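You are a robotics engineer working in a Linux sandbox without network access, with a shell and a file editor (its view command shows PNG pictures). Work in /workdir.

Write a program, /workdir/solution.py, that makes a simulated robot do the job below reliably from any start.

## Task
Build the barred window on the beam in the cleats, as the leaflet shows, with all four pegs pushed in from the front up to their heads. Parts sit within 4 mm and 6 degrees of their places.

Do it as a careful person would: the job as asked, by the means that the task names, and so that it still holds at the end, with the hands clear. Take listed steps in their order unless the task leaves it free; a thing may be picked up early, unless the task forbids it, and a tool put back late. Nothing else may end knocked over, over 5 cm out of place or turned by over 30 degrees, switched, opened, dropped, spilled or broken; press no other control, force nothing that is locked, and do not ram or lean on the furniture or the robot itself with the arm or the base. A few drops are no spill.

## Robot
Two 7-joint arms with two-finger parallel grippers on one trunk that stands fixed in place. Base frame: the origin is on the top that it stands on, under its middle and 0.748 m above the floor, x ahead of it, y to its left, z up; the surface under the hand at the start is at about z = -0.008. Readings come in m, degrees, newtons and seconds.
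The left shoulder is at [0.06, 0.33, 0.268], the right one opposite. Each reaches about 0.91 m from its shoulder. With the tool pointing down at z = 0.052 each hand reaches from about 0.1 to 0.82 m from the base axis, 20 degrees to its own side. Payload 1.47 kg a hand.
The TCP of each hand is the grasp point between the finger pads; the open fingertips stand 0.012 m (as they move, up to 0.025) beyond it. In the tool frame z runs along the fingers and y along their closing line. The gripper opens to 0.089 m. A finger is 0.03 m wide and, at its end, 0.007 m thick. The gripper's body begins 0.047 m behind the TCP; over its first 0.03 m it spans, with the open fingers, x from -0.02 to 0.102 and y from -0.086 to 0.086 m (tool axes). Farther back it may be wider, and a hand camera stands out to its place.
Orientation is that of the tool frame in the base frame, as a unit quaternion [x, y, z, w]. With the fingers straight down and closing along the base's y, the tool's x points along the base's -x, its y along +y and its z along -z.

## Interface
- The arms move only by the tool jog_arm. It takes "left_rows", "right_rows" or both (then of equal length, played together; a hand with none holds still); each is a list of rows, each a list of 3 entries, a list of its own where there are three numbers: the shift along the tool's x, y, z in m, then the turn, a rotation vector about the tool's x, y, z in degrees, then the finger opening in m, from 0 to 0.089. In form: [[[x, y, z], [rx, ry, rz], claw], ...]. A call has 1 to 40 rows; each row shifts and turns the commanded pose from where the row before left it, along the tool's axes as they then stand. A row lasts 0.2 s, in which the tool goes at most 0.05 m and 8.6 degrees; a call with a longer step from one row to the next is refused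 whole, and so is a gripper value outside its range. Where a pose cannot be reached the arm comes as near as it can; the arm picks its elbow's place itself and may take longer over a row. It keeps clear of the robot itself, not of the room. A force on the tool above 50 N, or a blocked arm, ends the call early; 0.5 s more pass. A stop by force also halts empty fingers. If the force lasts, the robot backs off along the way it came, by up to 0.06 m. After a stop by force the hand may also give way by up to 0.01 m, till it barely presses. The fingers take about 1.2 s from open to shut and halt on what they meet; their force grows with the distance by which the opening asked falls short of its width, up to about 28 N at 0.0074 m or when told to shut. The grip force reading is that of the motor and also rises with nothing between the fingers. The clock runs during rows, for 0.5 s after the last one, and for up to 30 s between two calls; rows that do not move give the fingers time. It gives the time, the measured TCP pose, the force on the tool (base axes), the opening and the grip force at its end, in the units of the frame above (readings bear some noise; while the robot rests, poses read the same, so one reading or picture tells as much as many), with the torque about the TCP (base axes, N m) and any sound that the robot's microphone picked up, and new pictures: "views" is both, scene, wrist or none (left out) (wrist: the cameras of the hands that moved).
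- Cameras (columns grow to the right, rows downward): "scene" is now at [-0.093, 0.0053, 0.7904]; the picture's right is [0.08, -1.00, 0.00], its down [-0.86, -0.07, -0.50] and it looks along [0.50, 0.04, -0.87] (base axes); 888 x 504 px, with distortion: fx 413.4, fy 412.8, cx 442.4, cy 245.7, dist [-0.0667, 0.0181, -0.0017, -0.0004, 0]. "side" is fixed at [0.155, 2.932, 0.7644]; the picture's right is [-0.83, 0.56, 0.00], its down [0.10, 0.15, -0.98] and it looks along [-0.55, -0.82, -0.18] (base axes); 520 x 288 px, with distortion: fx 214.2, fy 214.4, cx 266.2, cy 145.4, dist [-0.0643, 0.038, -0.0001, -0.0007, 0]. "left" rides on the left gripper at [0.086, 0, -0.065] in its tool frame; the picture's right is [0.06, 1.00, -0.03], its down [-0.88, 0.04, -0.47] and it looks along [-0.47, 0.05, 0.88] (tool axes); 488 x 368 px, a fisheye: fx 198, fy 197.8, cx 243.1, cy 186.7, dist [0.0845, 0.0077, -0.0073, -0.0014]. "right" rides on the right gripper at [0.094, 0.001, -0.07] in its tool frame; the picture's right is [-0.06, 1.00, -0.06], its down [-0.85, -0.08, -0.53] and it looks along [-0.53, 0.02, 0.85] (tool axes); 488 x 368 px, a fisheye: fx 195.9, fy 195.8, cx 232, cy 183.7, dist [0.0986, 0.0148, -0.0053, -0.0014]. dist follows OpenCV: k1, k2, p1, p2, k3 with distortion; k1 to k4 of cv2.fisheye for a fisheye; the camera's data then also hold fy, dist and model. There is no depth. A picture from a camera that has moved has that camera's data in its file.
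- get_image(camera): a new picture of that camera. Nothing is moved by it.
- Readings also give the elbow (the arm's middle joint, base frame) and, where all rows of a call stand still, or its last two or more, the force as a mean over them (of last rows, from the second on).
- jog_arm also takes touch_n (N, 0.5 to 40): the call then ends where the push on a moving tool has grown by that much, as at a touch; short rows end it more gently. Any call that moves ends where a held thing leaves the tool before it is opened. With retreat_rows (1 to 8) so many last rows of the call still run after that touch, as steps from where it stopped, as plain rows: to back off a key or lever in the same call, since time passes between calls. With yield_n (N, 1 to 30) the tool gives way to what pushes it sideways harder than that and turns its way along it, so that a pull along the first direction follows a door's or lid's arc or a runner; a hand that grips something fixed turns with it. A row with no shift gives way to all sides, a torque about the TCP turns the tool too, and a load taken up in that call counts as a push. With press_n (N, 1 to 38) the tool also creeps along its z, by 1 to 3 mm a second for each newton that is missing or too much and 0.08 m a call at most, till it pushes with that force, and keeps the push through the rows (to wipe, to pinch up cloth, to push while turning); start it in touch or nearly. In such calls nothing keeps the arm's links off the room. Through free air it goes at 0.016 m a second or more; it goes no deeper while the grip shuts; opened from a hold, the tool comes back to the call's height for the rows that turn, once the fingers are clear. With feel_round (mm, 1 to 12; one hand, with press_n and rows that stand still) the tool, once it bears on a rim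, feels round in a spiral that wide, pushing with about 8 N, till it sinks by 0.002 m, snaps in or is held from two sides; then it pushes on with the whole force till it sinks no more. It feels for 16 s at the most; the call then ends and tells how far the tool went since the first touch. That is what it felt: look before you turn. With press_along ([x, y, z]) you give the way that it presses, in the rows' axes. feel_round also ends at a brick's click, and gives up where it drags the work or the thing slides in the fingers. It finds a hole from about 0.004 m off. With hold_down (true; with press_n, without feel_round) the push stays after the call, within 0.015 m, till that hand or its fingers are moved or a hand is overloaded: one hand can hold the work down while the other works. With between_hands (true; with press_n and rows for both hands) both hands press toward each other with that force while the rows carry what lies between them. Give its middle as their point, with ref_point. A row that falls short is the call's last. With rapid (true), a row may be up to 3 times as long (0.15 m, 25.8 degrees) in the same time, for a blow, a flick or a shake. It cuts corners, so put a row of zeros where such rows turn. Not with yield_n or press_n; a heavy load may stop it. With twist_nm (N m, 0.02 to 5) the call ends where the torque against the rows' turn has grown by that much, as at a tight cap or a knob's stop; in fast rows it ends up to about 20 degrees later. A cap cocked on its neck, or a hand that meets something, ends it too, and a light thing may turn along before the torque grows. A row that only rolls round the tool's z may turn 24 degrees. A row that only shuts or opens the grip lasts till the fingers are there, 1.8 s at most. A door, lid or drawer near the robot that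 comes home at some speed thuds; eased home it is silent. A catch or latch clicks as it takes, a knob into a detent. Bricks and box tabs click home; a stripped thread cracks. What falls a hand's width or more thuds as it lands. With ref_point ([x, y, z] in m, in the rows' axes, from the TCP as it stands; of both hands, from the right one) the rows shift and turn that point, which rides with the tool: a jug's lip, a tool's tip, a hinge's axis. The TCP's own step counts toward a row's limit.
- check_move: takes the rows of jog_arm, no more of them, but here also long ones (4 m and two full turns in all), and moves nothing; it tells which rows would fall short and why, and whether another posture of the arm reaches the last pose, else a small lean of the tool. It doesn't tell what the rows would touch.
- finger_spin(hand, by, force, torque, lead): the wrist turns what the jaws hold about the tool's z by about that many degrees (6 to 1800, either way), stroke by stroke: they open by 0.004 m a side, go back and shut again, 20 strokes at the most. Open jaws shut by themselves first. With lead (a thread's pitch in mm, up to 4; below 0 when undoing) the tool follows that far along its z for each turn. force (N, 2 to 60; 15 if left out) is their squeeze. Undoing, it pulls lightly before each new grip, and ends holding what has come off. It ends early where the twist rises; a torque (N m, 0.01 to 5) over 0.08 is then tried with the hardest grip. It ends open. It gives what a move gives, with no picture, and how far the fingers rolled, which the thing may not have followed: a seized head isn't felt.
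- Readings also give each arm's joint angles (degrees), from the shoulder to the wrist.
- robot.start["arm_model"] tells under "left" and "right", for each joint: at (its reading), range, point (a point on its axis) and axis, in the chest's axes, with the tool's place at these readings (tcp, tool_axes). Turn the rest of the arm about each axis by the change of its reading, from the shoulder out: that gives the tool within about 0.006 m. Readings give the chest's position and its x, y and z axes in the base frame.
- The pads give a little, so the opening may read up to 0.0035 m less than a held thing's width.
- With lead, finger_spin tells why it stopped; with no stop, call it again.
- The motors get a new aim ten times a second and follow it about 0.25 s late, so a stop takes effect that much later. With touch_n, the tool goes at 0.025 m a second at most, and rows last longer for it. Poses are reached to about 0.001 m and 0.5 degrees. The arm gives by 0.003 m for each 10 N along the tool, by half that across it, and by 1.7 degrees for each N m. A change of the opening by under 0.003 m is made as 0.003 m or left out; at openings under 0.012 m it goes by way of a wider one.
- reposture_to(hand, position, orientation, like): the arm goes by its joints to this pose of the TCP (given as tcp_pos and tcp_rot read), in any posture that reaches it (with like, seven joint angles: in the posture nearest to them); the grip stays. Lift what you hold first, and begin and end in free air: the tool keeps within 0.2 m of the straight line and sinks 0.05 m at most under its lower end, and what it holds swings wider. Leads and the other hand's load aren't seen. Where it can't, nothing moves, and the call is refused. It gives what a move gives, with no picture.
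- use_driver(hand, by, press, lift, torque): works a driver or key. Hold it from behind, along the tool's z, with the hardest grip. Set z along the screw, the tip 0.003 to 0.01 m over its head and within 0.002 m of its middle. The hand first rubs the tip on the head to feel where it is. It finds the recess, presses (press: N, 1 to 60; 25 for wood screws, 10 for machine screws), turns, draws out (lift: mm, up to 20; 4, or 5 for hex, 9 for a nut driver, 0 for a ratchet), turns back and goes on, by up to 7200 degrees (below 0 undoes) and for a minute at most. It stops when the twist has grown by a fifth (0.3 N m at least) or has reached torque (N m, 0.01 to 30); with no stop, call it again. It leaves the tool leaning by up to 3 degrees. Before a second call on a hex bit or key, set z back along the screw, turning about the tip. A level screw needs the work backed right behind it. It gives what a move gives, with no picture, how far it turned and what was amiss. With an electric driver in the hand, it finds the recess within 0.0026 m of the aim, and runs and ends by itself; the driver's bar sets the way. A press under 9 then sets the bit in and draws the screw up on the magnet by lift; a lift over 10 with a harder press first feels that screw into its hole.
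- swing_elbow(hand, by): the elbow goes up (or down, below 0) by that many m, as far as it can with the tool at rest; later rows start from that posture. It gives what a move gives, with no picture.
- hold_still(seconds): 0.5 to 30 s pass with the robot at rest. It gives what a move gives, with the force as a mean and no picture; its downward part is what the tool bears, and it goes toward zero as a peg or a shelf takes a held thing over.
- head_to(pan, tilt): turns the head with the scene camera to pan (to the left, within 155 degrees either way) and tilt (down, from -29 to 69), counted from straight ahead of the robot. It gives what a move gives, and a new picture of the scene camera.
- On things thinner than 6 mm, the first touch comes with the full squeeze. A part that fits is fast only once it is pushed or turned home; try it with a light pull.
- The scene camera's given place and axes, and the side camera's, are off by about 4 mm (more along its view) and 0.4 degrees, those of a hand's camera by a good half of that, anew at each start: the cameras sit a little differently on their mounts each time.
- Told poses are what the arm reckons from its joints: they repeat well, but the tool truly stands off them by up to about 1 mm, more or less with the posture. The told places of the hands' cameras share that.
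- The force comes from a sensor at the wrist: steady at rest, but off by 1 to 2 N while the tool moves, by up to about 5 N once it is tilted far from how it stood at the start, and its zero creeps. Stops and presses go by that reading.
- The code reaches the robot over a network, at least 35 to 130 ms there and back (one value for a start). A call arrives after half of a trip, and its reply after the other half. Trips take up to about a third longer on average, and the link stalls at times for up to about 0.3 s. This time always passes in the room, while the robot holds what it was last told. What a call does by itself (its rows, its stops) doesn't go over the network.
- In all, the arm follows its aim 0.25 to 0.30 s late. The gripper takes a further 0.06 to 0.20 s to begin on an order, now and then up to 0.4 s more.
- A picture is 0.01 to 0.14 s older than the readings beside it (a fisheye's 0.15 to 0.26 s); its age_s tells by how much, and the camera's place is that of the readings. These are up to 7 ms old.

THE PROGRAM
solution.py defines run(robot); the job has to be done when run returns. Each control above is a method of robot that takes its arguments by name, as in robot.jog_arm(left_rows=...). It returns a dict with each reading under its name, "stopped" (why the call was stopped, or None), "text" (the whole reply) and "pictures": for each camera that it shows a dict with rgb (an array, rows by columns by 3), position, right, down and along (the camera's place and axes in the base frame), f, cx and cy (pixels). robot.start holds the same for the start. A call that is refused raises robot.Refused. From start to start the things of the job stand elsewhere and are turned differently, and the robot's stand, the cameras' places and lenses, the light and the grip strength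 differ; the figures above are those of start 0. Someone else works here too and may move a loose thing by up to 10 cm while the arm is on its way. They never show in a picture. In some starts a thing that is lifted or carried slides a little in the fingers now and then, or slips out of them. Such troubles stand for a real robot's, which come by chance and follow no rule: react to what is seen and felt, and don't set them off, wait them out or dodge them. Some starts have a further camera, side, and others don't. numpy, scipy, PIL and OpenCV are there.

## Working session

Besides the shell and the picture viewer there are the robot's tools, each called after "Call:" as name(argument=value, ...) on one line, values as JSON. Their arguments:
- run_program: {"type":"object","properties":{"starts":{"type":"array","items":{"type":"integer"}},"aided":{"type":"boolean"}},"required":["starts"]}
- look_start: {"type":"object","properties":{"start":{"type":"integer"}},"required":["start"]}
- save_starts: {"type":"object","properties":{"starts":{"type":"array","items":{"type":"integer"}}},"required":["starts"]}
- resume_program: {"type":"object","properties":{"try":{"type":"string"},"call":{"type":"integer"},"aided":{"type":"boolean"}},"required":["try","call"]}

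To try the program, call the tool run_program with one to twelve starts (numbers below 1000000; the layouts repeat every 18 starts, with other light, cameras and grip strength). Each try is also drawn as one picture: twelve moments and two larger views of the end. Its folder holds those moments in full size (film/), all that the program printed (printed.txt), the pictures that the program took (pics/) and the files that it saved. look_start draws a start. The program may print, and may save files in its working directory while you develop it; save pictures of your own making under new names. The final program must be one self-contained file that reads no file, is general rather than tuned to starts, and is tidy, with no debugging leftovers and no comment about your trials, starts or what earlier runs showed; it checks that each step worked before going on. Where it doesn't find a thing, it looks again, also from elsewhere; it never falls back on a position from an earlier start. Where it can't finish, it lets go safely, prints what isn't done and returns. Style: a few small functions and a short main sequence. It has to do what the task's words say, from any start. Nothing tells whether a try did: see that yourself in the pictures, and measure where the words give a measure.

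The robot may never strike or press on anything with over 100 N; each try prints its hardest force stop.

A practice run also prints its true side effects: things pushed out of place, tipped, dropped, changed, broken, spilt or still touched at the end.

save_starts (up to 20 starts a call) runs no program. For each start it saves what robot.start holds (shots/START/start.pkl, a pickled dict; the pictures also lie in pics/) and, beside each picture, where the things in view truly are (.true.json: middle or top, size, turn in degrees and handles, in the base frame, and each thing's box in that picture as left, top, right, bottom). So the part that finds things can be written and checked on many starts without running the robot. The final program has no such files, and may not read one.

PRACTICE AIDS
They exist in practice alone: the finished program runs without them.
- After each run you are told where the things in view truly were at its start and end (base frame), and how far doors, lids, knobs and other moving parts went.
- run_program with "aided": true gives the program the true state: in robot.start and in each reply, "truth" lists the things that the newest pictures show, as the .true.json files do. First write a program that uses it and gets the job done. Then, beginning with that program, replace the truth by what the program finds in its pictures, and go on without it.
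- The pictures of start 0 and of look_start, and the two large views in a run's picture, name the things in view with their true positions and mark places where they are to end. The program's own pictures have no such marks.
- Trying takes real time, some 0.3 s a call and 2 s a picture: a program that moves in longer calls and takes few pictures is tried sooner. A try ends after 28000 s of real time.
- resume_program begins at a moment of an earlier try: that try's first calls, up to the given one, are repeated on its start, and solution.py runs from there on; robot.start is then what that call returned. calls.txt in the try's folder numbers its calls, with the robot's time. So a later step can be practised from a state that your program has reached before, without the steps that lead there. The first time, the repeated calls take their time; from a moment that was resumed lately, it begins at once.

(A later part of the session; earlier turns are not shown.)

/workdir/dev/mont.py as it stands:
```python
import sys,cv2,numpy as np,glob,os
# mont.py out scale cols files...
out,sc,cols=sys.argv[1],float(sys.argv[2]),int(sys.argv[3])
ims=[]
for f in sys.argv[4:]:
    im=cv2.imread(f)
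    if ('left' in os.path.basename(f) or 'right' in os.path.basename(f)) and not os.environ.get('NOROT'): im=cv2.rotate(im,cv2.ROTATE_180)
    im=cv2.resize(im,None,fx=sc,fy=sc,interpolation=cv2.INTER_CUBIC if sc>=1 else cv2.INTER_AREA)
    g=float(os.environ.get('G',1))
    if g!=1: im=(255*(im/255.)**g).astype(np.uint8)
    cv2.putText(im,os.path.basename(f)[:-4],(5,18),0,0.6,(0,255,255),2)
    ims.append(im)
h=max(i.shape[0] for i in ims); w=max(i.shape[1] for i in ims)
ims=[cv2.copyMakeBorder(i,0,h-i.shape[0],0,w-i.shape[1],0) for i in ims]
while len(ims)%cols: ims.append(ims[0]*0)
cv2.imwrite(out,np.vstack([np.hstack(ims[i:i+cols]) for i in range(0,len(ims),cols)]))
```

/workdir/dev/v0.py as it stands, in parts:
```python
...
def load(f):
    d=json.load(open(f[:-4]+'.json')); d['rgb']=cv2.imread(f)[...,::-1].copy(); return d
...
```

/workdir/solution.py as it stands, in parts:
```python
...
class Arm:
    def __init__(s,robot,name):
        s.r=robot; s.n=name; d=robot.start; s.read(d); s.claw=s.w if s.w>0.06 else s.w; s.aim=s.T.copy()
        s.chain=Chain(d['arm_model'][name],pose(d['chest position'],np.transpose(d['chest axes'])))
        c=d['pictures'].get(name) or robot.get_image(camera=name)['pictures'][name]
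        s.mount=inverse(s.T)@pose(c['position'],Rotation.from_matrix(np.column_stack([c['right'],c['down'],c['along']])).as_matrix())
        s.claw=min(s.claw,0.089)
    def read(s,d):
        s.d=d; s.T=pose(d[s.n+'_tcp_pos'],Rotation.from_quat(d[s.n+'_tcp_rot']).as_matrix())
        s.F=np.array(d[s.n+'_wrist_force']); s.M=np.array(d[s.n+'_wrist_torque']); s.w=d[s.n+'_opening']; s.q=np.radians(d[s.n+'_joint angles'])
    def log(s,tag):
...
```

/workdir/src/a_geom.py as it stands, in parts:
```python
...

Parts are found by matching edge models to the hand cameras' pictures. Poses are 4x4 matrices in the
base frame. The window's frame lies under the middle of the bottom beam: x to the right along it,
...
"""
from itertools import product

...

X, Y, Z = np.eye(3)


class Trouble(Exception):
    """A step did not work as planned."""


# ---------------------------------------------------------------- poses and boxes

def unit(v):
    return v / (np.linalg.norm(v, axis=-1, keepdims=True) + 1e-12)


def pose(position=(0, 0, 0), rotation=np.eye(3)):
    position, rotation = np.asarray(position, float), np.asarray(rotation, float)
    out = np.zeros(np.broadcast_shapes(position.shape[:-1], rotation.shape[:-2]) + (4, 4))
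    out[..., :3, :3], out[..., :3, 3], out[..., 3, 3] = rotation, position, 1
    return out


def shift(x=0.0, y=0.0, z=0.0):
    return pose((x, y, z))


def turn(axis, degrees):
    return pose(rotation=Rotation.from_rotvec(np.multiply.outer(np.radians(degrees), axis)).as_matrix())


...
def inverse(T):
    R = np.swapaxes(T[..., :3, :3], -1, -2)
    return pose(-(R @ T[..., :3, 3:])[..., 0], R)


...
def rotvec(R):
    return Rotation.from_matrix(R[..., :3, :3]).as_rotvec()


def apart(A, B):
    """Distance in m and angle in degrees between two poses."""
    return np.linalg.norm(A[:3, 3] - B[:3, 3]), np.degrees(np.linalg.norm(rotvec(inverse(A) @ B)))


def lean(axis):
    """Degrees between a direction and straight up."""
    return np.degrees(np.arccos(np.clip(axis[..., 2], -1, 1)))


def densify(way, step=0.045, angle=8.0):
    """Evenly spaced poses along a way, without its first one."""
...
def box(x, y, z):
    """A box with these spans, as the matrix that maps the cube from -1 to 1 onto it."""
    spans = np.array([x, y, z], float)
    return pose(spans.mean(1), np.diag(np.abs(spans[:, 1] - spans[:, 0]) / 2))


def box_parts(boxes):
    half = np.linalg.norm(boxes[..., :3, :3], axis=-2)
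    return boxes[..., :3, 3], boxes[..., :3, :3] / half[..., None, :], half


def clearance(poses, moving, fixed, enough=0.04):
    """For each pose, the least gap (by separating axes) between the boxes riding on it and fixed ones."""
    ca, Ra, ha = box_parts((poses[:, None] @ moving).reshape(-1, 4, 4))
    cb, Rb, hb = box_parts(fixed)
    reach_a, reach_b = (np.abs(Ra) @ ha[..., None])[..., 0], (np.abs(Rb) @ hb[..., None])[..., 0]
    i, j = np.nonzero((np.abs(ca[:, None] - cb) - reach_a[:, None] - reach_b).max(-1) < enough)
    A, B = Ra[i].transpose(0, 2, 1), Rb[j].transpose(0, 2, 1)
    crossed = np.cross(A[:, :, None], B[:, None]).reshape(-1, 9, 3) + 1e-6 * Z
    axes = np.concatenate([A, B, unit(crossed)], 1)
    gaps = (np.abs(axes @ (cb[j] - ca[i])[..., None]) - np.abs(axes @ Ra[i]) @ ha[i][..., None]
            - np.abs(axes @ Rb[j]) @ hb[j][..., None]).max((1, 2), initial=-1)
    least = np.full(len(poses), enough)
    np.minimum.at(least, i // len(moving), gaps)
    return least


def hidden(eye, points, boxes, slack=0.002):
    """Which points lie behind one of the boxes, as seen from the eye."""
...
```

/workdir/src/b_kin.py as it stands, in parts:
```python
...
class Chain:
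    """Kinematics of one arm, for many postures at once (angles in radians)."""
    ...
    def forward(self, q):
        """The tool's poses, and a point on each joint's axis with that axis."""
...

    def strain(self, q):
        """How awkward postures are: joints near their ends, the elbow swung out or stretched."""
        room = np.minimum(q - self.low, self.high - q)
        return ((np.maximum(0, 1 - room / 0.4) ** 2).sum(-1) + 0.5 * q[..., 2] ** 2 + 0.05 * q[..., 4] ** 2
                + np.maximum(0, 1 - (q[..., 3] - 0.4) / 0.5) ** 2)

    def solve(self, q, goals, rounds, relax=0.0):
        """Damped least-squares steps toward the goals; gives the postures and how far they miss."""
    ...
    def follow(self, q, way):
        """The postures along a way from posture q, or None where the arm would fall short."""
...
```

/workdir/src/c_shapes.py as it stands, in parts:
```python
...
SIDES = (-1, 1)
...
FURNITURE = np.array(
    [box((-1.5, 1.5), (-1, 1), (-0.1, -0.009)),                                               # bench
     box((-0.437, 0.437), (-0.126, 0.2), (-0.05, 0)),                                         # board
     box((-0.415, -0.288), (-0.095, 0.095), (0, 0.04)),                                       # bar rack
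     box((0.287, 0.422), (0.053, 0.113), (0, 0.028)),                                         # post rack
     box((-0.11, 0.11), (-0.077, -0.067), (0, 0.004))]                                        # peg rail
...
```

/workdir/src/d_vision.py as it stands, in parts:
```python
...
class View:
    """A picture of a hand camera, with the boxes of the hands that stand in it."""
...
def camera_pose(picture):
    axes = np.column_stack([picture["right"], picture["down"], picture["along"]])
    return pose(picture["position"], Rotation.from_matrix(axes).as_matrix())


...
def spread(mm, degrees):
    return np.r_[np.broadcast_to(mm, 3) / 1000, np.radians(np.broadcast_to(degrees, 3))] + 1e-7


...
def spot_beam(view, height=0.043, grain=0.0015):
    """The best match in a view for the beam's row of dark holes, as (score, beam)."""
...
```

View /workdir/tmp/m.png

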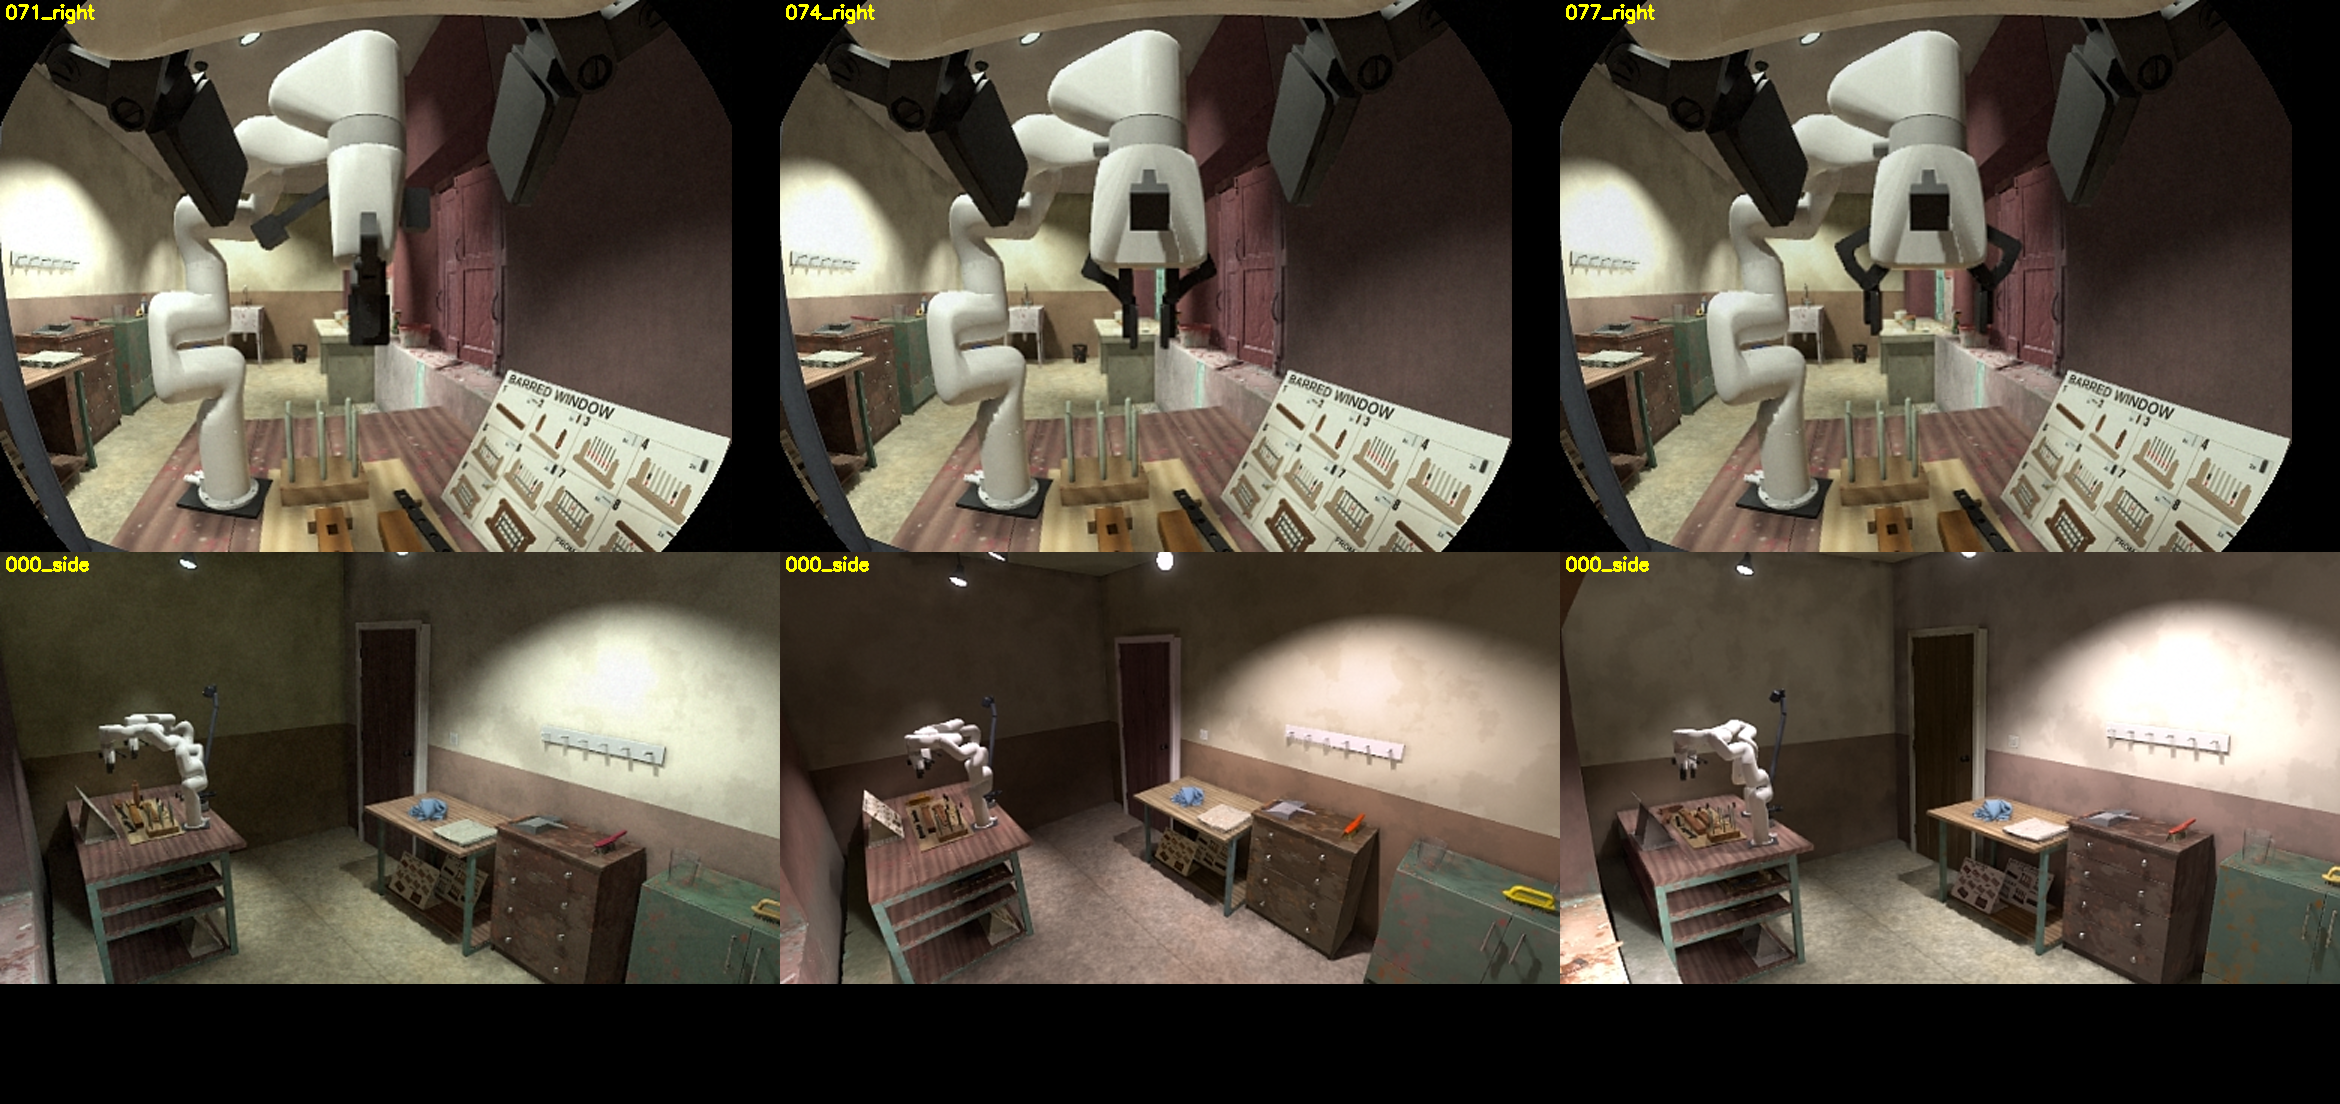

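```bash
cd /workdir && python -c "
import cv2,numpy as np
ims=[]
for f in ('071','074','024','060'):
    im=cv2.rotate(cv2.imread(f'runs/006_start12/pics/{f}_right.png'),cv2.ROTATE_180)
    im=(255*(im/255.)**0.7).astype(np.uint8)
    ims.append(cv2.resize(im[60:244,140:384],None,fx=3,fy=3,interpolation=cv2.INTER_CUBIC) if f[1]=='7' else cv2.resize(im,(732,552)))
cv2.imwrite('tmp/m.png',np.vstack([np.hstack(ims[:2]),np.hstack(ims[2:])]))
"
```

```text
(no output)
```

View /workdir/tmp/m.png

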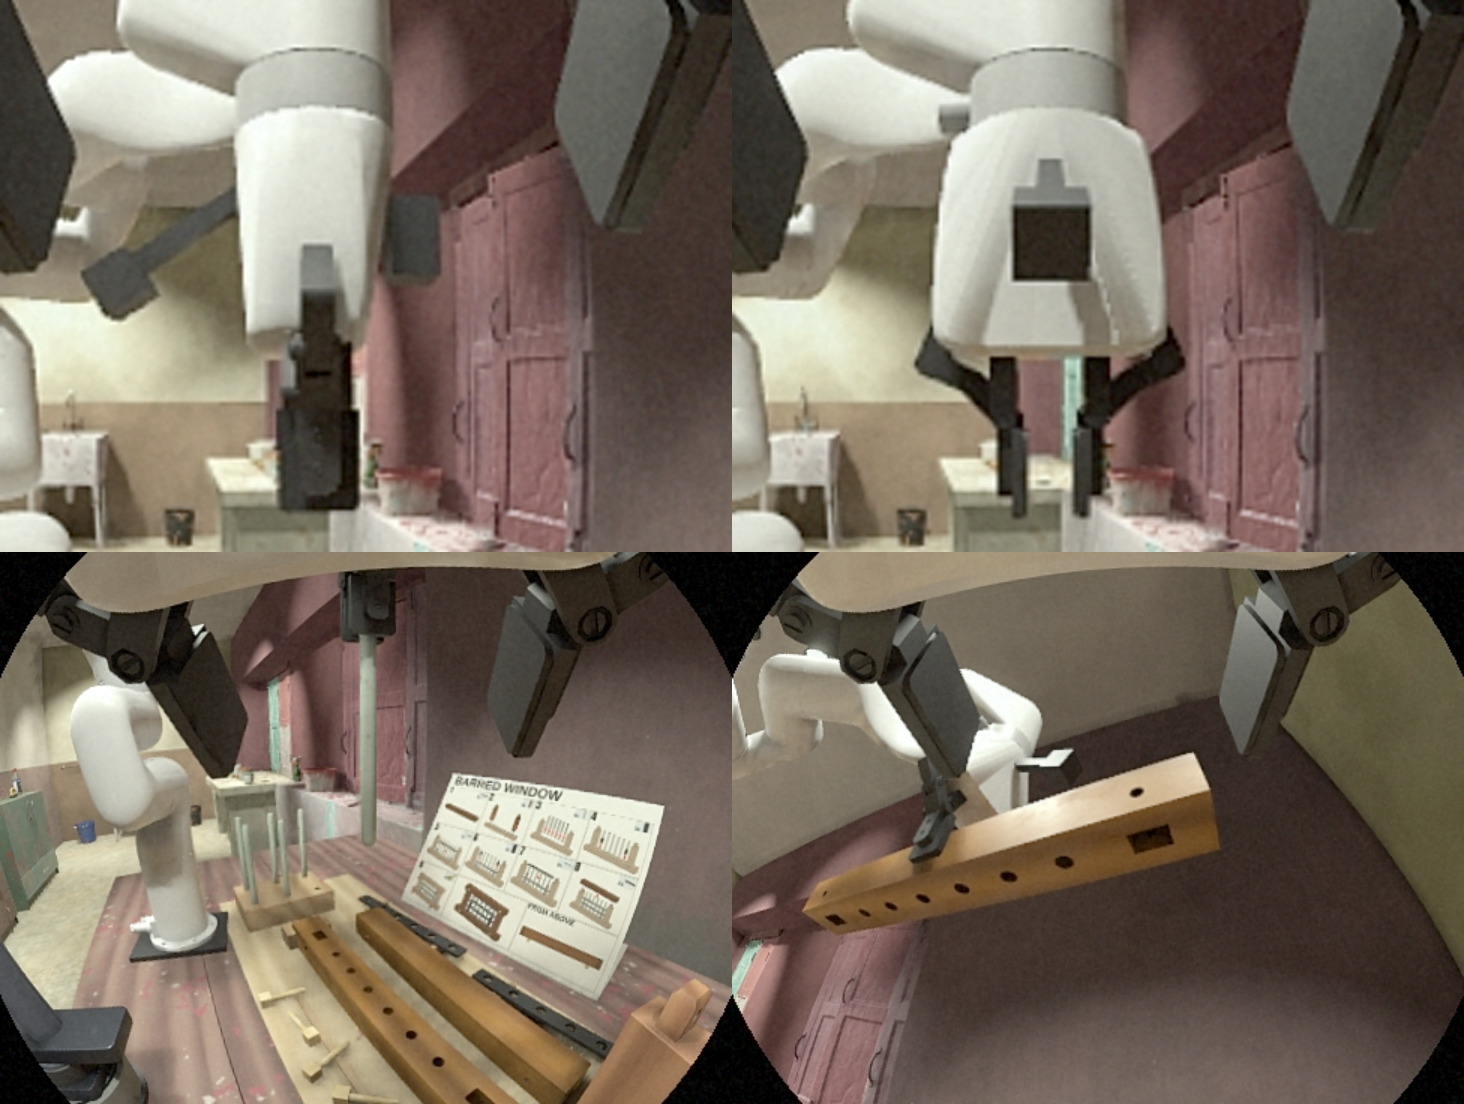

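```bash
cd /workdir && ls runs/006_start12/film runs/005_start12/film runs/003_start12/pics; python dev/mont.py tmp/m.png 0.7 3 $(ls runs/005_start12/film/* | sed -n 5,13p)
```

```text
runs/003_start12/pics:
000_left.json
000_left.png
000_right.json
000_right.png
000_scene.json
000_scene.png
000_side.json
000_side.png
001_left.json
001_left.png
002_left.json
002_left.png
003_left.json
003_left.png
004_left.json
004_left.png
006_left.json
006_left.png
008_left.json
008_left.png
010_left.json
010_left.png
011_left.json
011_left.png
012_left.json
012_left.png
015_left.json
015_left.png
017_left.json
017_left.png
019_left.json
019_left.png
021_right.json
021_right.png
022_right.json
022_right.png
024_right.json
024_right.png
026_right.json
026_right.png
029_right.json
029_right.png
029_scene.json
029_scene.png

runs/005_start12/film:
00_0s.png
01_11s.png
02_23s.png
03_28s.png
04_41s.png
05_53s.png
06_65s.png
07_76s.png
08_89s.png
09_97s.png
10_107s.png
11_117s.png

runs/006_start12/film:
00_0s.png
01_12s.png
02_23s.png
03_28s.png
04_45s.png
05_58s.png
06_70s.png
07_83s.png
08_97s.png
09_103s.png
10_118s.png
11_129s.png
```

View /workdir/tmp/m.png

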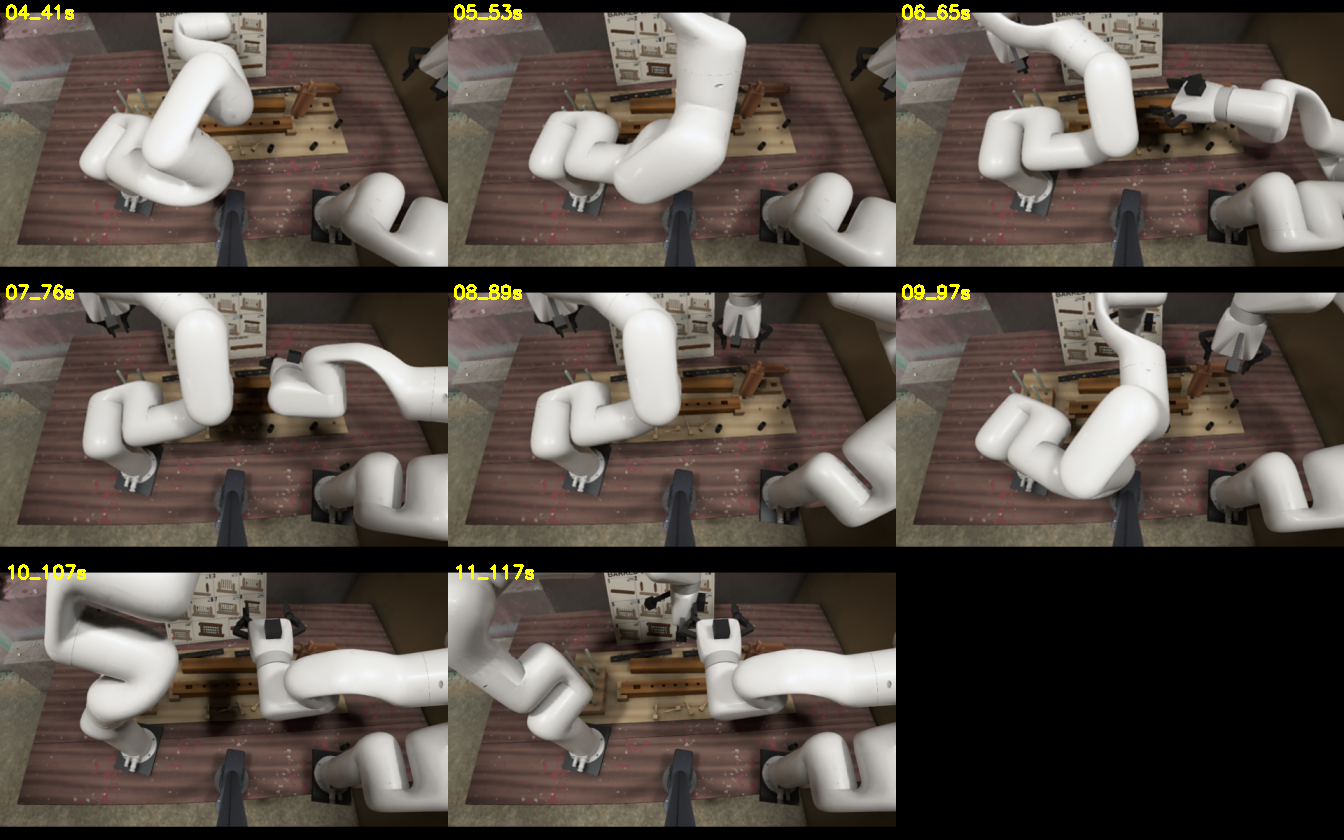

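```bash
cd /workdir && python - <<'EOF'
import re
s=open('src/a_geom.py').read()
s=s.replace('''def clearance(poses, moving, fixed, enough=0.04):
    """For each pose, the least gap (by separating axes) between the boxes riding on it and fixed ones."""
    ca, Ra, ha = box_parts((poses[:, None] @ moving).reshape(-1, 4, 4))''','''def clearance(groups, fixed, enough=0.03):
    """For each group of boxes, its least gap to the fixed boxes, by separating axes."""
    ca, Ra, ha = box_parts(groups.reshape(-1, 4, 4))''')
s=s.replace('''    least = np.full(len(poses), enough)
    np.minimum.at(least, i // len(moving), gaps)''','''    least = np.full(len(groups), enough)
    np.minimum.at(least, i // groups.shape[1], gaps)''')
s=s.replace('''X, Y, Z = np.eye(3)
''','''X, Y, Z = np.eye(3)
RANDOM = np.random.default_rng(0)
''')
open('src/a_geom.py','w').write(s)
s=open('src/b_kin.py').read()
s=s.replace('''    def strain(self, q):''','''    def boxes(self, q):
        """Boxes round the upper arm, the forearm and the wrist."""
        _, points, axes = self.forward(q)
        start, end, across = points[:, [1, 3, 5]], points[:, [3, 5, 6]], axes[:, [3, 3, 5]]
        along, (wide, deep) = unit(end - start), np.array([[0.11, 0.08, 0.05], [0.065, 0.06, 0.04]])[..., None]
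        return pose((start + end) / 2, np.stack(
            [wide * across, deep * np.cross(along, across), (end - start) / 2 + 0.8 * deep * along], -1))

    def strain(self, q):''')
open('src/b_kin.py','w').write(s)
s=open('src/c_shapes.py').read()
s=s.replace('''     box((-0.437, 0.437), (-0.126, 0.2)''','''     box((-1.5, 1.5), (0.45, 0.5), (0, 1)),                                                   # wall
     shift(y=0.215) @ turn(X, -20) @ box((-0.27, 0.27), (0, 0.2), (0, 0.32)),                 # leaflet
     box((-0.437, 0.437), (-0.126, 0.2)''')
s=re.sub(r'LEAFLET = .*\n','',s)
open('src/c_shapes.py','w').write(s)
EOF
cat > src/e_arm.py <<'EOF'


# ---------------------------------------------------------------- the robot

WIDE = 0.089
DOWN = turn(Y, 180)
MAST = np.array([box((-0.05, 0.05), (-0.05, 0.05), (-0.02, 0.078)), box((-0.03, 0.075), (-0.027, 0.027), (0.078, 0.1)),
                 turn(Y, -8) @ box((-0.04, 0.03), (-0.027, 0.027), (0.1, 0.85))]
                + [box((-0.03, 0.14), (k * 0.262, k * 0.398), (-0.02, 0)) for k in SIDES])
COLUMN = np.array([box((-0.058, 0.058), (-0.058, 0.058), (-0.27, -0.25)),
                   box((-0.045, 0.045), (-0.045, 0.045), (-0.27, 0)), box((-0.08, 0.08), (-0.08, 0.08), (-0.1, 0.07))])


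def fingertip(opening):
    """How far the fingertips stand beyond the TCP."""
    return np.sqrt(0.055 ** 2 - (opening / 2 - 0.009) ** 2) - 0.03


class Arm:
    """An arm with its gripper and camera: aim is the commanded pose of the tool, pose the measured one."""

    def __init__(self, robot, name):
        start = robot.start
        self.robot, self.name = robot, name
        self.chain = Chain(start["arm_model"][name], pose(start["chest position"], np.transpose(start["chest axes"])))
        self.column = pose(self.chain.shoulder) @ COLUMN
        self.read(start)
        self.aim, self.claw = self.pose, min(self.opening, WIDE)
        self.mount, self.camera_error = inverse(self.pose) @ camera_pose(self.picture()), np.zeros(6)
        self.load, self.hold = None, None

    def read(self, reply):
        position, rotation, force, self.opening, joints = (
            reply[f"{self.name}_{key}"] for key in ("tcp_pos", "tcp_rot", "wrist_force", "opening", "joint angles"))
        self.pose = pose(position, Rotation.from_quat(rotation).as_matrix())
        self.force, self.q = np.array(reply.get(f"{self.name}_mean force", force)), np.radians(joints)

    def picture(self):
        reply = self.robot.get_image(camera=self.name)
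        self.read(reply)
        return reply["pictures"][self.name]

    def hand(self, opening):
        """Boxes round the hand, in the tool's frame."""
        side, tip = opening / 2, fingertip(opening)
        boxes = [box((-0.022, 0.034), (-0.052, 0.052), (-0.08, -0.047)),
                 box((-0.039, 0.039), (-0.052, 0.052), (-0.29, -0.08)),
                 box((-0.062, 0.07), (-0.018, 0.018), (-0.125, -0.078)),
                 self.mount @ box((-0.015, 0.015), (-0.015, 0.015), (-0.03, 0.002))]
        for k in SIDES:
            boxes += [box((-x, x), (k * side, k * (side + y)), z) for x, y, z in (
                (0.016, 0.007, (tip - 0.042, tip)), (0.012, 0.013, (tip - 0.042, tip - 0.01)),
                (0.016, 0.026, (tip - 0.058, tip - 0.038)), (0.008, 0.056 - 0.14 * opening, (-0.085, tip - 0.052)))]
        return np.array(boxes)

    def boxes(self, q=None):
        """Boxes round the whole arm, now or in the given postures."""
        q = self.q[None] if q is None else q
        hands = self.chain.forward(q)[0][:, None] @ self.hand(self.opening)
        return np.vstack([self.column, *self.chain.boxes(q), *hands])

    def rows(self, goals):
        steps = inverse(np.vstack([self.aim[None], goals[:-1]])) @ goals
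        return [[step[:3, 3].tolist(), np.degrees(rotvec(step)).tolist(), self.claw] for step in steps]

    def move(self, *way, step=0.045, rest=0, **options):
        """Takes the tool along a way, then rests for so many rows. Tells whether it got to the end."""
        goals = densify([self.aim, *way, *way[-1:] * rest], step)
        for chunk in np.array_split(goals, (len(goals) + 39) // 40):
            reply = self.robot.jog_arm(**{f"{self.name}_rows": self.rows(chunk)}, **options)
            self.read(reply)
            distance, degrees = apart(self.pose, chunk[-1])
            if reply["stopped"] or distance > 0.004 or degrees > 2:
                self.aim = self.pose
                return False
            self.aim = chunk[-1]
        return True

    def grip(self, opening):
        self.claw = float(opening)
        self.move(self.aim)

    def would_reach(self, way):
        """Whether the robot itself finds nothing amiss with a way."""
        reply = self.robot.check_move(**{f"{self.name}_rows": self.rows(np.array(way))})
        return f"{self.name} hand would fall short" not in reply

    def reposture(self, q):
        goal = self.chain.forward(q[None])[0][0]
        with suppress(self.robot.Refused):
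            self.read(self.robot.reposture_to(hand=self.name, position=goal[:3, 3].tolist(), like=np.degrees(q).tolist(),
                                              orientation=Rotation.from_matrix(goal[:3, :3]).as_quat().tolist()))
            self.aim = self.pose
EOF
sed -i 's/^from itertools import product/from contextlib import suppress\nfrom itertools import product/' src/a_geom.py
cat > src/f_site.py <<'EOF'


# ---------------------------------------------------------------- getting about

UNSURVEYED = box((-0.2, 1), (-1, 1), (-0.1, 0.22))[None]
NO_BOXES = np.zeros((0, 4, 4))


class Site:
    """What is known of the bench: the bottom beam, the loose parts and those built in."""

    def __init__(self, robot):
        self.arms = [Arm(robot, "left"), Arm(robot, "right")]
        self.beam, self.loose, self.built, self.keep_out = None, [], [], UNSURVEYED

    @property
    def frame(self):
        """Maps the kit's nominal measures in the window's frame to the base frame."""
        return self.beam.pose @ np.diag([self.beam.scale] * 3 + [1])

    def at(self, x, y, z):
        return self.beam.pose @ shift(*np.multiply((x, y, z), self.beam.scale))

    def parts(self, *without):
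        return [part for part in [self.beam] + self.loose + self.built if part and part not in without]

    def obstacles(self, *without):
        furniture = self.frame @ FURNITURE if self.beam else NO_BOXES
        return np.vstack([MAST, self.keep_out, furniture] + [part.boxes() for part in self.parts(*without)])

    def other(self, arm):
        return self.arms[arm is self.arms[0]]

    def nearer(self, point):
        return self.arms[int(point[1] < 0)]

    def view(self, arm):
        picture = arm.picture()
        own = np.vstack([arm.pose @ arm.hand(arm.opening), arm.column])
        return View(picture, arm, np.vstack([MAST, own, self.other(arm).boxes()]))


def crowding(gaps):
    """A cost that grows as gaps shrink under 3 cm."""
    return (1 - gaps / 0.03) ** 2


def routes(arm, goal, posture, obstacles, wander):
    """Ways that rise, swing over and come down to the goal with the hand and its load clear, best first."""
    riding = np.vstack([arm.hand(arm.opening), arm.hold @ arm.load.solids if arm.load else NO_BOXES])
    found = []
    for height in (0, 0.1, 0.18, 0.26, 0.32, 0.38, 0.44, 0.5):
        ends = np.array([pose(max(0, height - T[2, 3]) * Z + RANDOM.normal(0, wander, 3)) @ T for T in (arm.aim, goal)])
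        q, miss = arm.chain.solve(np.array([arm.q, posture]), ends, 10)
        swing = np.linspace(*q, int(np.abs(q[1] - q[0]).max() / 0.4) + 2)
        way = [arm.aim, ends[0], *arm.chain.forward(swing)[0][1:-1], ends[1], goal]
        gaps = clearance(densify(way, 0.012, 5)[:, None] @ riding, np.vstack([obstacles, arm.column]))
        if miss.max() < 0.002 and gaps.min() > min(0.008, gaps[0], gaps[-1]) - 0.001:
            found.append(((1 + 30 * crowding(gaps)).sum(), way, q[1]))
    return sorted(found, key=lambda route: route[0])


def travel(site, arm, goal, posture):
    """Takes the tool through free air to a goal, with the arm in about that posture."""
    obstacles = np.vstack([site.obstacles(arm.load), site.other(arm).boxes()])
    for wander in (0, 0.04, 0.06, 0.08):
        for _, way, q in routes(arm, goal, posture, obstacles, wander)[:3]:
            trail = arm.chain.follow(arm.q, way)
            if trail is None or clearance(arm.chain.boxes(trail), obstacles).min() < 0 or not arm.would_reach(way):
                continue
            if not arm.load and min(way[1][2, 3], way[-2][2, 3]) > 0.3 and np.abs(trail[-1] - posture).max() > 0.25:
                arm.move(way[1])
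                arm.reposture(q)
                way = way[1:] if apart(arm.pose, way[1]) < apart(arm.pose, way[-2]) else way[-3:]
            if not arm.move(*way[1:], rest=2):
                raise Trouble("the arm was stopped on its way")
            return
    raise NoWay("there is no free way")


def rate(arm, goals, riding, obstacles, margin):
    """Postures for each goal and their costs, infinite where the arm can't reach or isn't clear by the margin."""
    postures, costs = np.zeros((len(goals), 2, 7)), np.full((len(goals), 2), np.inf)
    gaps = clearance(goals[:, None] @ riding, np.vstack([obstacles, arm.column]))
    free = gaps > margin
    if free.any():
        postures[free], strain = arm.chain.postures(goals[free])
        links = clearance(arm.chain.boxes(postures[free].reshape(-1, 7)), obstacles).reshape(-1, 2)
        costs[free] = np.where(links > 0.005, strain + crowding(links) + crowding(gaps[free, None]), np.inf)
    return postures, costs


def go_to_best(site, arm, goals, penalties, keep_clear=NO_BOXES):
    """Takes an empty hand to the cheapest of many goals."""
    obstacles = np.vstack([site.obstacles(), site.other(arm).boxes(), keep_clear])
    postures, costs = rate(arm, goals, arm.hand(arm.opening), obstacles, 0.015)
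    costs += penalties[:, None] + 0.12 * np.abs(postures - arm.q).max(-1)
    for i, j in zip(*np.unravel_index(np.argsort(costs, axis=None)[:12:2], costs.shape)):
        if np.isfinite(costs[i, j]):
            with suppress(NoWay):
                return travel(site, arm, goals[i], postures[i, j])
    raise NoWay("there is no place for the hand")


def viewpoints(arm, target, distance, sight):
    """Tool poses that show the target, and how far each one is from the wanted distance and line of sight."""
    yaw, tilt, factor = np.array(list(product(range(0, 360, 20), range(-90, 46, 15), (1, 1.35, 1.8)))).T
    turned = turn(Z, yaw + RANDOM.uniform(0, 20)) @ turn(Y, 180 - tilt)
    sights = (turned @ turn(Y, -20))[:, :3, 2]
    goals = pose(target - distance * factor[:, None] * sights) @ turned @ pose(-arm.mount[:3, 3])
    return goals, 1.5 * (factor - 1) + 3 * (1 - sights @ unit(sight))


def look_at(site, arm, target, distance, sight, keep_clear=NO_BOXES):
    """Takes a hand camera to where it sees a point, about along a line of sight in the window's axes."""
    goals, penalties = viewpoints(arm, target, distance, site.beam.pose[:3, :3] @ sight if site.beam else sight)
    screens = np.vstack([MAST, arm.column, site.other(arm).boxes()])
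    go_to_best(site, arm, goals, penalties + 2 * hidden(target, (goals @ arm.mount)[:, :3, 3], screens), keep_clear)
    return site.view(arm)
EOF
python - <<'EOF'
s=open('/workdir/src/a_geom.py').read()
s=s.replace('''    """A step did not work as planned."""
''','''    """A step did not work as planned."""


class NoWay(Trouble):
    """No free way or reachable pose was found."""
''')
open('/workdir/src/a_geom.py','w').write(s)
EOF
cat > dev/hook.py <<'EOF'


# ================= dev hook (not part of the final program)
import pickle, time, traceback, sys
np.set_printoptions(precision=4, suppress=True, linewidth=200)
_LOG = open("log.txt", "w", buffering=1)
_S = {"n": 0, "t": 0.0, "site": None, "truth": {}}
def log(*a): print("[%d %.0fs]" % (_S["n"], _S["t"]), *a, file=_LOG)
class _Spy:
    def __init__(s, r): s.r = r; s.start = r.start; s.Refused = r.Refused
    def __getattr__(s, name):
        f = getattr(s.r, name)
        def call(**k):
            try: d = f(**k)
            except s.r.Refused as e:
                _S["n"] += 1; log(name, "REFUSED", e); raise
            _S["n"] += 1; _S["t"] = d.get("time_s", _S["t"]); _S["last"] = d
            for p in d.get("pictures", {}).values(): p["n"] = _S["n"]
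            if d.get("truth"): _S["truth"][_S["n"]] = d["truth"]
            h = "left" if "left_rows" in k or "left" in (k.get("hand"), k.get("camera")) else "right"
            known = ('left_', 'right_', 'time_s', 'chest', 'head pan', 'left joints allow', 'right joints allow', 'truth')
            extra = [l[:260] for l in d["text"].split("\n") if not l.startswith(known)]
            opts = {a: (np.round(b, 3).tolist() if isinstance(b, (list, float)) else b) for a, b in k.items() if not a.endswith("rows") and a not in ("hand", "camera", "position", "orientation", "like")}
            if name == "check_move":
                if "fall short" in " ".join(d): log("  check", h, extra)
            elif name == "get_image": log("  pic", h)
            else:
                T = pose(d[h + "_tcp_pos"], Rotation.from_quat(d[h + "_tcp_rot"]).as_matrix())
                site = _S["site"]
                W = site.beam.pose if site and site.beam else np.eye(4)
                T = inverse(W) @ T
                log("  " + name[:3], h, len(k.get(h + "_rows", [])), opts or "", "p", (T[:3, 3] * 1000).round(1), "tilt %.0f" % lean(-T[:3, 2]), "F", (np.array(d[h + "_wrist_force"]) @ W[:3, :3]).round(1),
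                    "M", (np.array(d[h + "_wrist_torque"]) @ W[:3, :3]).round(2), "w %.1f" % (1000 * d[h + "_opening"]), "q", np.round(d[h + "_joint angles"]).astype(int), d["stopped"] or "", extra or "")
            return d
        return call
def _vdump(v): return dict(picture=v.picture, arm=v.arm.name, hands=v.hands, err=v.arm.camera_error)
_Site_init = Site.__init__
def _init(self, robot): _Site_init(self, robot); _S["site"] = self
Site.__init__ = _init
_run = run
def run(robot):
    t0 = time.time(); c0 = time.process_time()
    try: _run(_Spy(robot))
    except Exception: log(traceback.format_exc()); print(traceback.format_exc()[-600:])
    print("calls %d robot %.0fs real %.0fs cpu %.0fs" % (_S["n"], _S["t"], time.time() - t0, time.process_time() - c0))
    if _S["truth"]: pickle.dump(_S["truth"], open("truth.pkl", "wb"))
EOF
cat > dev/survey_run.py <<'EOF'


def run(robot):
    site = Site(robot)
    views = [site.view(arm) for arm in site.arms]
    score, site.beam = max((spot_beam(view) for view in views), key=lambda found: found[0])
    fit([(site.beam, site.beam.pose, spread(8, (0, 0, 2)))], views, reaches=(5, 4, 3, 2, 1.5), calibrate=True)
    for x, y, sight in [(0.42, 0.1, (0.1, 0.3, -1)), (-0.33, 0.03, (-0.4, 0.2, -1)), (0.05, 0.05, (0.4, 0.1, -1)), (0.12, -0.2, (0.2, -0.5, -1)), (-0.25, 0, (0.5, -0.1, -1)),
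                        (0.45, -0.15, (-0.2, -0.4, -1)), (0.22, -0.17, (-0.1, -0.4, -1)), (0.35, 0.05, (0.6, 0, -1)), (0.3, 0.05, (-0.6, 0, -1))]:
        target = site.at(x, y, 0)[:3, 3]
        try: views.append(look_at(site, site.arms[x > 0.15], target, 0.36, sight))
        except Trouble as e: print(x, y, e)
    pickle.dump(dict(views=[_vdump(v) for v in views], beam=(site.beam.pose, site.beam.scale)), open("survey.pkl", "wb"))
EOF
cat > dev/build.sh <<'EOF'
#!/bin/sh
# build.sh [extra files...] : concatenates the sources (and dev extras) into solution.py
cd /workdir && cat src/*.py "$@" > solution.py && python -m py_compile solution.py && wc -l solution.py
EOF
chmod +x dev/build.sh; dev/build.sh dev/survey_run.py dev/hook.py
```

```text
748 solution.py
```

Call:
run_program(starts=[0,1])

```text
start 0: the program ran to its end; ended at 0 s after 1 calls; force stops 0; side effects: none; picture: runs/007_start0/film.png
truly, at the start (base frame, m): teak window post middle [0.41, -0.361, 0.014], turned 97.0 degrees; teak window post middle [0.457, -0.246, 0.098], turned -16.0 degrees; grey window bar middle [0.192, 0.405, 0.094], turned 6.0 degrees; grey window bar middle [0.251, 0.413, 0.094], turned -21.0 degrees; grey window bar middle [0.311, 0.421, 0.094], turned -139.0 degrees; grey window bar middle [0.2, 0.341, 0.094], turned 45.0 degrees; grey window bar middle [0.26, 0.349, 0.094], turned 179.0 degrees; grey window bar middle [0.32, 0.357, 0.094], turned 177.0 degrees; black bar collar middle [0.186, -0.09, 0.013], turned 59.0 degrees; black bar collar middle [0.226, -0.157, 0.021], turned -131.0 degrees; black tie strap middle [0.432, 0.22, 0.017], turned 113.0 degrees; black bar collar middle [0.245, -0.309, 0.021], turned -7.0 degrees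; black bar collar middle [0.29, -0.33, 0.021], turned -52.0 degrees; black tie strap middle [0.467, -0.064, 0.017], turned -74.0 degrees; teak top beam middle [0.381, 0.06, 0.019], turned 99.0 degrees; bamboo peg middle [0.214, 0.146, 0.008], turned -140.0 degrees
truly, at the end (base frame, m): teak window post middle [0.41, -0.361, 0.014], turned 97.0 degrees; teak window post middle [0.457, -0.246, 0.098], turned -16.0 degrees; grey window bar middle [0.192, 0.405, 0.094], turned 6.0 degrees; grey window bar middle [0.251, 0.413, 0.094], turned -21.0 degrees; grey window bar middle [0.311, 0.421, 0.094], turned -139.0 degrees; grey window bar middle [0.2, 0.341, 0.094], turned 45.0 degrees; grey window bar middle [0.26, 0.349, 0.094], turned 179.0 degrees; grey window bar middle [0.32, 0.357, 0.094], turned 177.0 degrees; black bar collar middle [0.186, -0.09, 0.013], turned 59.0 degrees; black bar collar middle [0.226, -0.157, 0.021], turned -131.0 degrees; black tie strap middle [0.432, 0.22, 0.017], turned 113.0 degrees; black bar collar middle [0.245, -0.309, 0.021], turned -7.0 degrees; black bar collar middle [0.29, -0.33, 0.021], turned -52.0 degrees; black tie strap middle [0.467, -0.064, 0.017], turned -74.0 degrees; teak top beam middle [0.381, 0.06, 0.019], turned 99.0 degrees; bamboo peg middle [0.214, 0.146, 0.008], turned -140.0 degrees
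a_error = inverse(self.pose) @ camera_pose(self.picture()), np.zeros(6)
                                                                     ~~~~~~~~~~~~^^
  File "solution.py", line 517, in picture
    self.read(reply)
    ~~~~~~~~~^^^^^^^
  File "solution.py", line 510, in read
    position, rotation, force, self.opening, joints = (
    ^^^^^^^^^^^^^^^^^^^^^^^^^^^^^^^^^^^^^^^^^^^^^^^
  File "solution.py", line 511, in <genexpr>
    reply[f"{self.name}_{key}"] for key in ("tcp_pos", "tcp_rot", "wrist_force", "opening", "joint angles"))
    ~~~~~^^^^^^^^^^^^^^^^^^^^^^
KeyError: 'left_tcp_pos'

calls 1 robot 0s real 1s cpu 0s

start 1: the program ran to its end; ended at 0 s after 1 calls; force stops 0; side effects: none; picture: runs/007_start1/film.png
truly, at the start (base frame, m): teak window post middle [0.471, -0.131, 0.022], turned -158.0 degrees; teak window post middle [0.347, -0.284, 0.013], turned -72.0 degrees; grey window bar middle [0.209, 0.535, 0.1], turned 138.0 degrees; grey window bar middle [0.271, 0.536, 0.1], turned 149.0 degrees; grey window bar middle [0.334, 0.537, 0.1], turned -171.0 degrees; grey window bar middle [0.21, 0.468, 0.1], turned 156.0 degrees; grey window bar middle [0.272, 0.469, 0.1], turned -47.0 degrees; grey window bar middle [0.335, 0.47, 0.1], turned 96.0 degrees; black bar collar middle [0.198, -0.049, 0.025], turned 160.0 degrees; black bar collar middle [0.082, -0.033, 0.017], turned 142.0 degrees; black tie strap middle [0.435, 0.317, 0.021], turned 87.0 degrees; black bar collar middle [0.179, -0.242, 0.025], turned 72.0 degrees; black bar collar middle [0.265, -0.187, 0.025], turned 132.0 degrees; black tie strap middle [0.441, 0.024, 0.021], turned -90.0 degrees; teak top beam middle [0.375, 0.17, 0.023], turned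 86.0 degrees; bamboo peg middle [0.201, 0.255, 0.012], turned -102.0 degrees
truly, at the end (base frame, m): teak window post middle [0.471, -0.131, 0.022], turned -158.0 degrees; teak window post middle [0.347, -0.284, 0.013], turned -72.0 degrees; grey window bar middle [0.209, 0.535, 0.1], turned 138.0 degrees; grey window bar middle [0.271, 0.536, 0.1], turned 149.0 degrees; grey window bar middle [0.334, 0.537, 0.1], turned -171.0 degrees; grey window bar middle [0.21, 0.468, 0.1], turned 156.0 degrees; grey window bar middle [0.272, 0.469, 0.1], turned -47.0 degrees; grey window bar middle [0.335, 0.47, 0.1], turned 96.0 degrees; black bar collar middle [0.198, -0.049, 0.025], turned 160.0 degrees; black bar collar middle [0.082, -0.033, 0.017], turned 142.0 degrees; black tie strap middle [0.435, 0.317, 0.021], turned 87.0 degrees; black bar collar middle [0.179, -0.242, 0.025], turned 72.0 degrees; black bar collar middle [0.265, -0.187, 0.025], turned 132.0 degrees; black tie strap middle [0.441, 0.024, 0.021], turned -90.0 degrees; teak top beam middle [0.375, 0.17, 0.023], turned 86.0 degrees; bamboo peg middle [0.201, 0.255, 0.012], turned -102.0 degrees
a_error = inverse(self.pose) @ camera_pose(self.picture()), np.zeros(6)
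                                                                     ~~~~~~~~~~~~^^
  File "solution.py", line 517, in picture
    self.read(reply)
    ~~~~~~~~~^^^^^^^
  File "solution.py", line 510, in read
    position, rotation, force, self.opening, joints = (
    ^^^^^^^^^^^^^^^^^^^^^^^^^^^^^^^^^^^^^^^^^^^^^^^
  File "solution.py", line 511, in <genexpr>
    reply[f"{self.name}_{key}"] for key in ("tcp_pos", "tcp_rot", "wrist_force", "opening", "joint angles"))
    ~~~~~^^^^^^^^^^^^^^^^^^^^^^
KeyError: 'left_tcp_pos'

calls 1 robot 0s real 1s cpu 0s
```

```bash
cd /workdir; ls runs; cat runs/*_start0/log.txt runs/*_start1/log.txt
```

```text
002_start12
003_start12
005_start12
006_start12
007_start0
007_start1
[1 0s]   pic left
[1 0s] Traceback (most recent call last):
  File "solution.py", line 745, in run
    try: _run(_Spy(robot))
         ~~~~^^^^^^^^^^^^^
  File "solution.py", line 693, in run
    site = Site(robot)
  File "solution.py", line 740, in _init
    def _init(self, robot): _Site_init(self, robot); _S["site"] = self
                            ~~~~~~~~~~^^^^^^^^^^^^^
  File "solution.py", line 583, in __init__
    self.arms = [Arm(robot, "left"), Arm(robot, "right")]
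                 ~~~^^^^^^^^^^^^^^^
  File "solution.py", line 506, in __init__
    self.mount, self.camera_error = inverse(self.pose) @ camera_pose(self.picture()), np.zeros(6)
                                                                     ~~~~~~~~~~~~^^
  File "solution.py", line 517, in picture
    self.read(reply)
    ~~~~~~~~~^^^^^^^
  File "solution.py", line 510, in read
    position, rotation, force, self.opening, joints = (
    ^^^^^^^^^^^^^^^^^^^^^^^^^^^^^^^^^^^^^^^^^^^^^^^
  File "solution.py", line 511, in <genexpr>
    reply[f"{self.name}_{key}"] for key in ("tcp_pos", "tcp_rot", "wrist_force", "opening", "joint angles"))
    ~~~~~^^^^^^^^^^^^^^^^^^^^^^
KeyError: 'left_tcp_pos'

[1 0s]   pic left
[1 0s] Traceback (most recent call last):
  File "solution.py", line 745, in run
    try: _run(_Spy(robot))
         ~~~~^^^^^^^^^^^^^
  File "solution.py", line 693, in run
    site = Site(robot)
  File "solution.py", line 740, in _init
    def _init(self, robot): _Site_init(self, robot); _S["site"] = self
                            ~~~~~~~~~~^^^^^^^^^^^^^
  File "solution.py", line 583, in __init__
    self.arms = [Arm(robot, "left"), Arm(robot, "right")]
                 ~~~^^^^^^^^^^^^^^^
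  File "solution.py", line 506, in __init__
    self.mount, self.camera_error = inverse(self.pose) @ camera_pose(self.picture()), np.zeros(6)
                                                                     ~~~~~~~~~~~~^^
  File "solution.py", line 517, in picture
    self.read(reply)
    ~~~~~~~~~^^^^^^^
  File "solution.py", line 510, in read
    position, rotation, force, self.opening, joints = (
    ^^^^^^^^^^^^^^^^^^^^^^^^^^^^^^^^^^^^^^^^^^^^^^^
  File "solution.py", line 511, in <genexpr>
    reply[f"{self.name}_{key}"] for key in ("tcp_pos", "tcp_rot", "wrist_force", "opening", "joint angles"))
    ~~~~~^^^^^^^^^^^^^^^^^^^^^^
KeyError: 'left_tcp_pos'
```

```bash
cd /workdir && rm -rf runs/007* && python - <<'EOF'
s=open('src/e_arm.py').read()
s=s.replace('''    def picture(self):
        reply = self.robot.get_image(camera=self.name)
        self.read(reply)
        return reply["pictures"][self.name]
''','''    def picture(self):
        picture = self.robot.get_image(camera=self.name)["pictures"][self.name]
        self.pose = camera_pose(picture) @ inverse(self.mount)
        return picture
''').replace('camera_pose(self.picture())','camera_pose(start["pictures"][name])')
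open('src/e_arm.py','w').write(s)
s=open('dev/survey_run.py').read()
s=s.replace('''    pickle.dump(dict(views=[_vdump(v) for v in views],''','''    site.keep_out = site.frame @ np.array([box((0.19, 0.7), (-0.1, 0.3), (0, 0.22)), box((-0.45, -0.29), (-0.1, 0.1), (0, 0.21)), box((-1, 1), (-1, 1), (0, 0.05))])
    close = []
    for arm in site.arms:
        k = 1 if arm.name == "right" else -1
        try: go_to_best(site, site.other(arm), shift(0.25, 0.62 * k, 0.35) @ turn(Z, np.arange(0, 360, 30)) @ DOWN, np.zeros(12))
        except Trouble as e: print("park", e)
        for x, y, sight in [(0.05 * k, -0.03, (0, 0.6, -1)), (0, -0.03, (0.7, 0, -1)), (-0.05 * k, -0.03, (0, -0.6, -1)), (0, -0.03, (-0.7, 0, -1))]:
            try: close.append(look_at(site, arm, site.at(x, y, 0.03)[:3, 3], 0.17, sight))
            except Trouble as e: print(x, y, e)
    pickle.dump(dict(views=[_vdump(v) for v in views], close=[_vdump(v) for v in close],''')
open('dev/survey_run.py','w').write(s)
EOF
dev/build.sh dev/survey_run.py dev/hook.py
```

```text
757 solution.py
```

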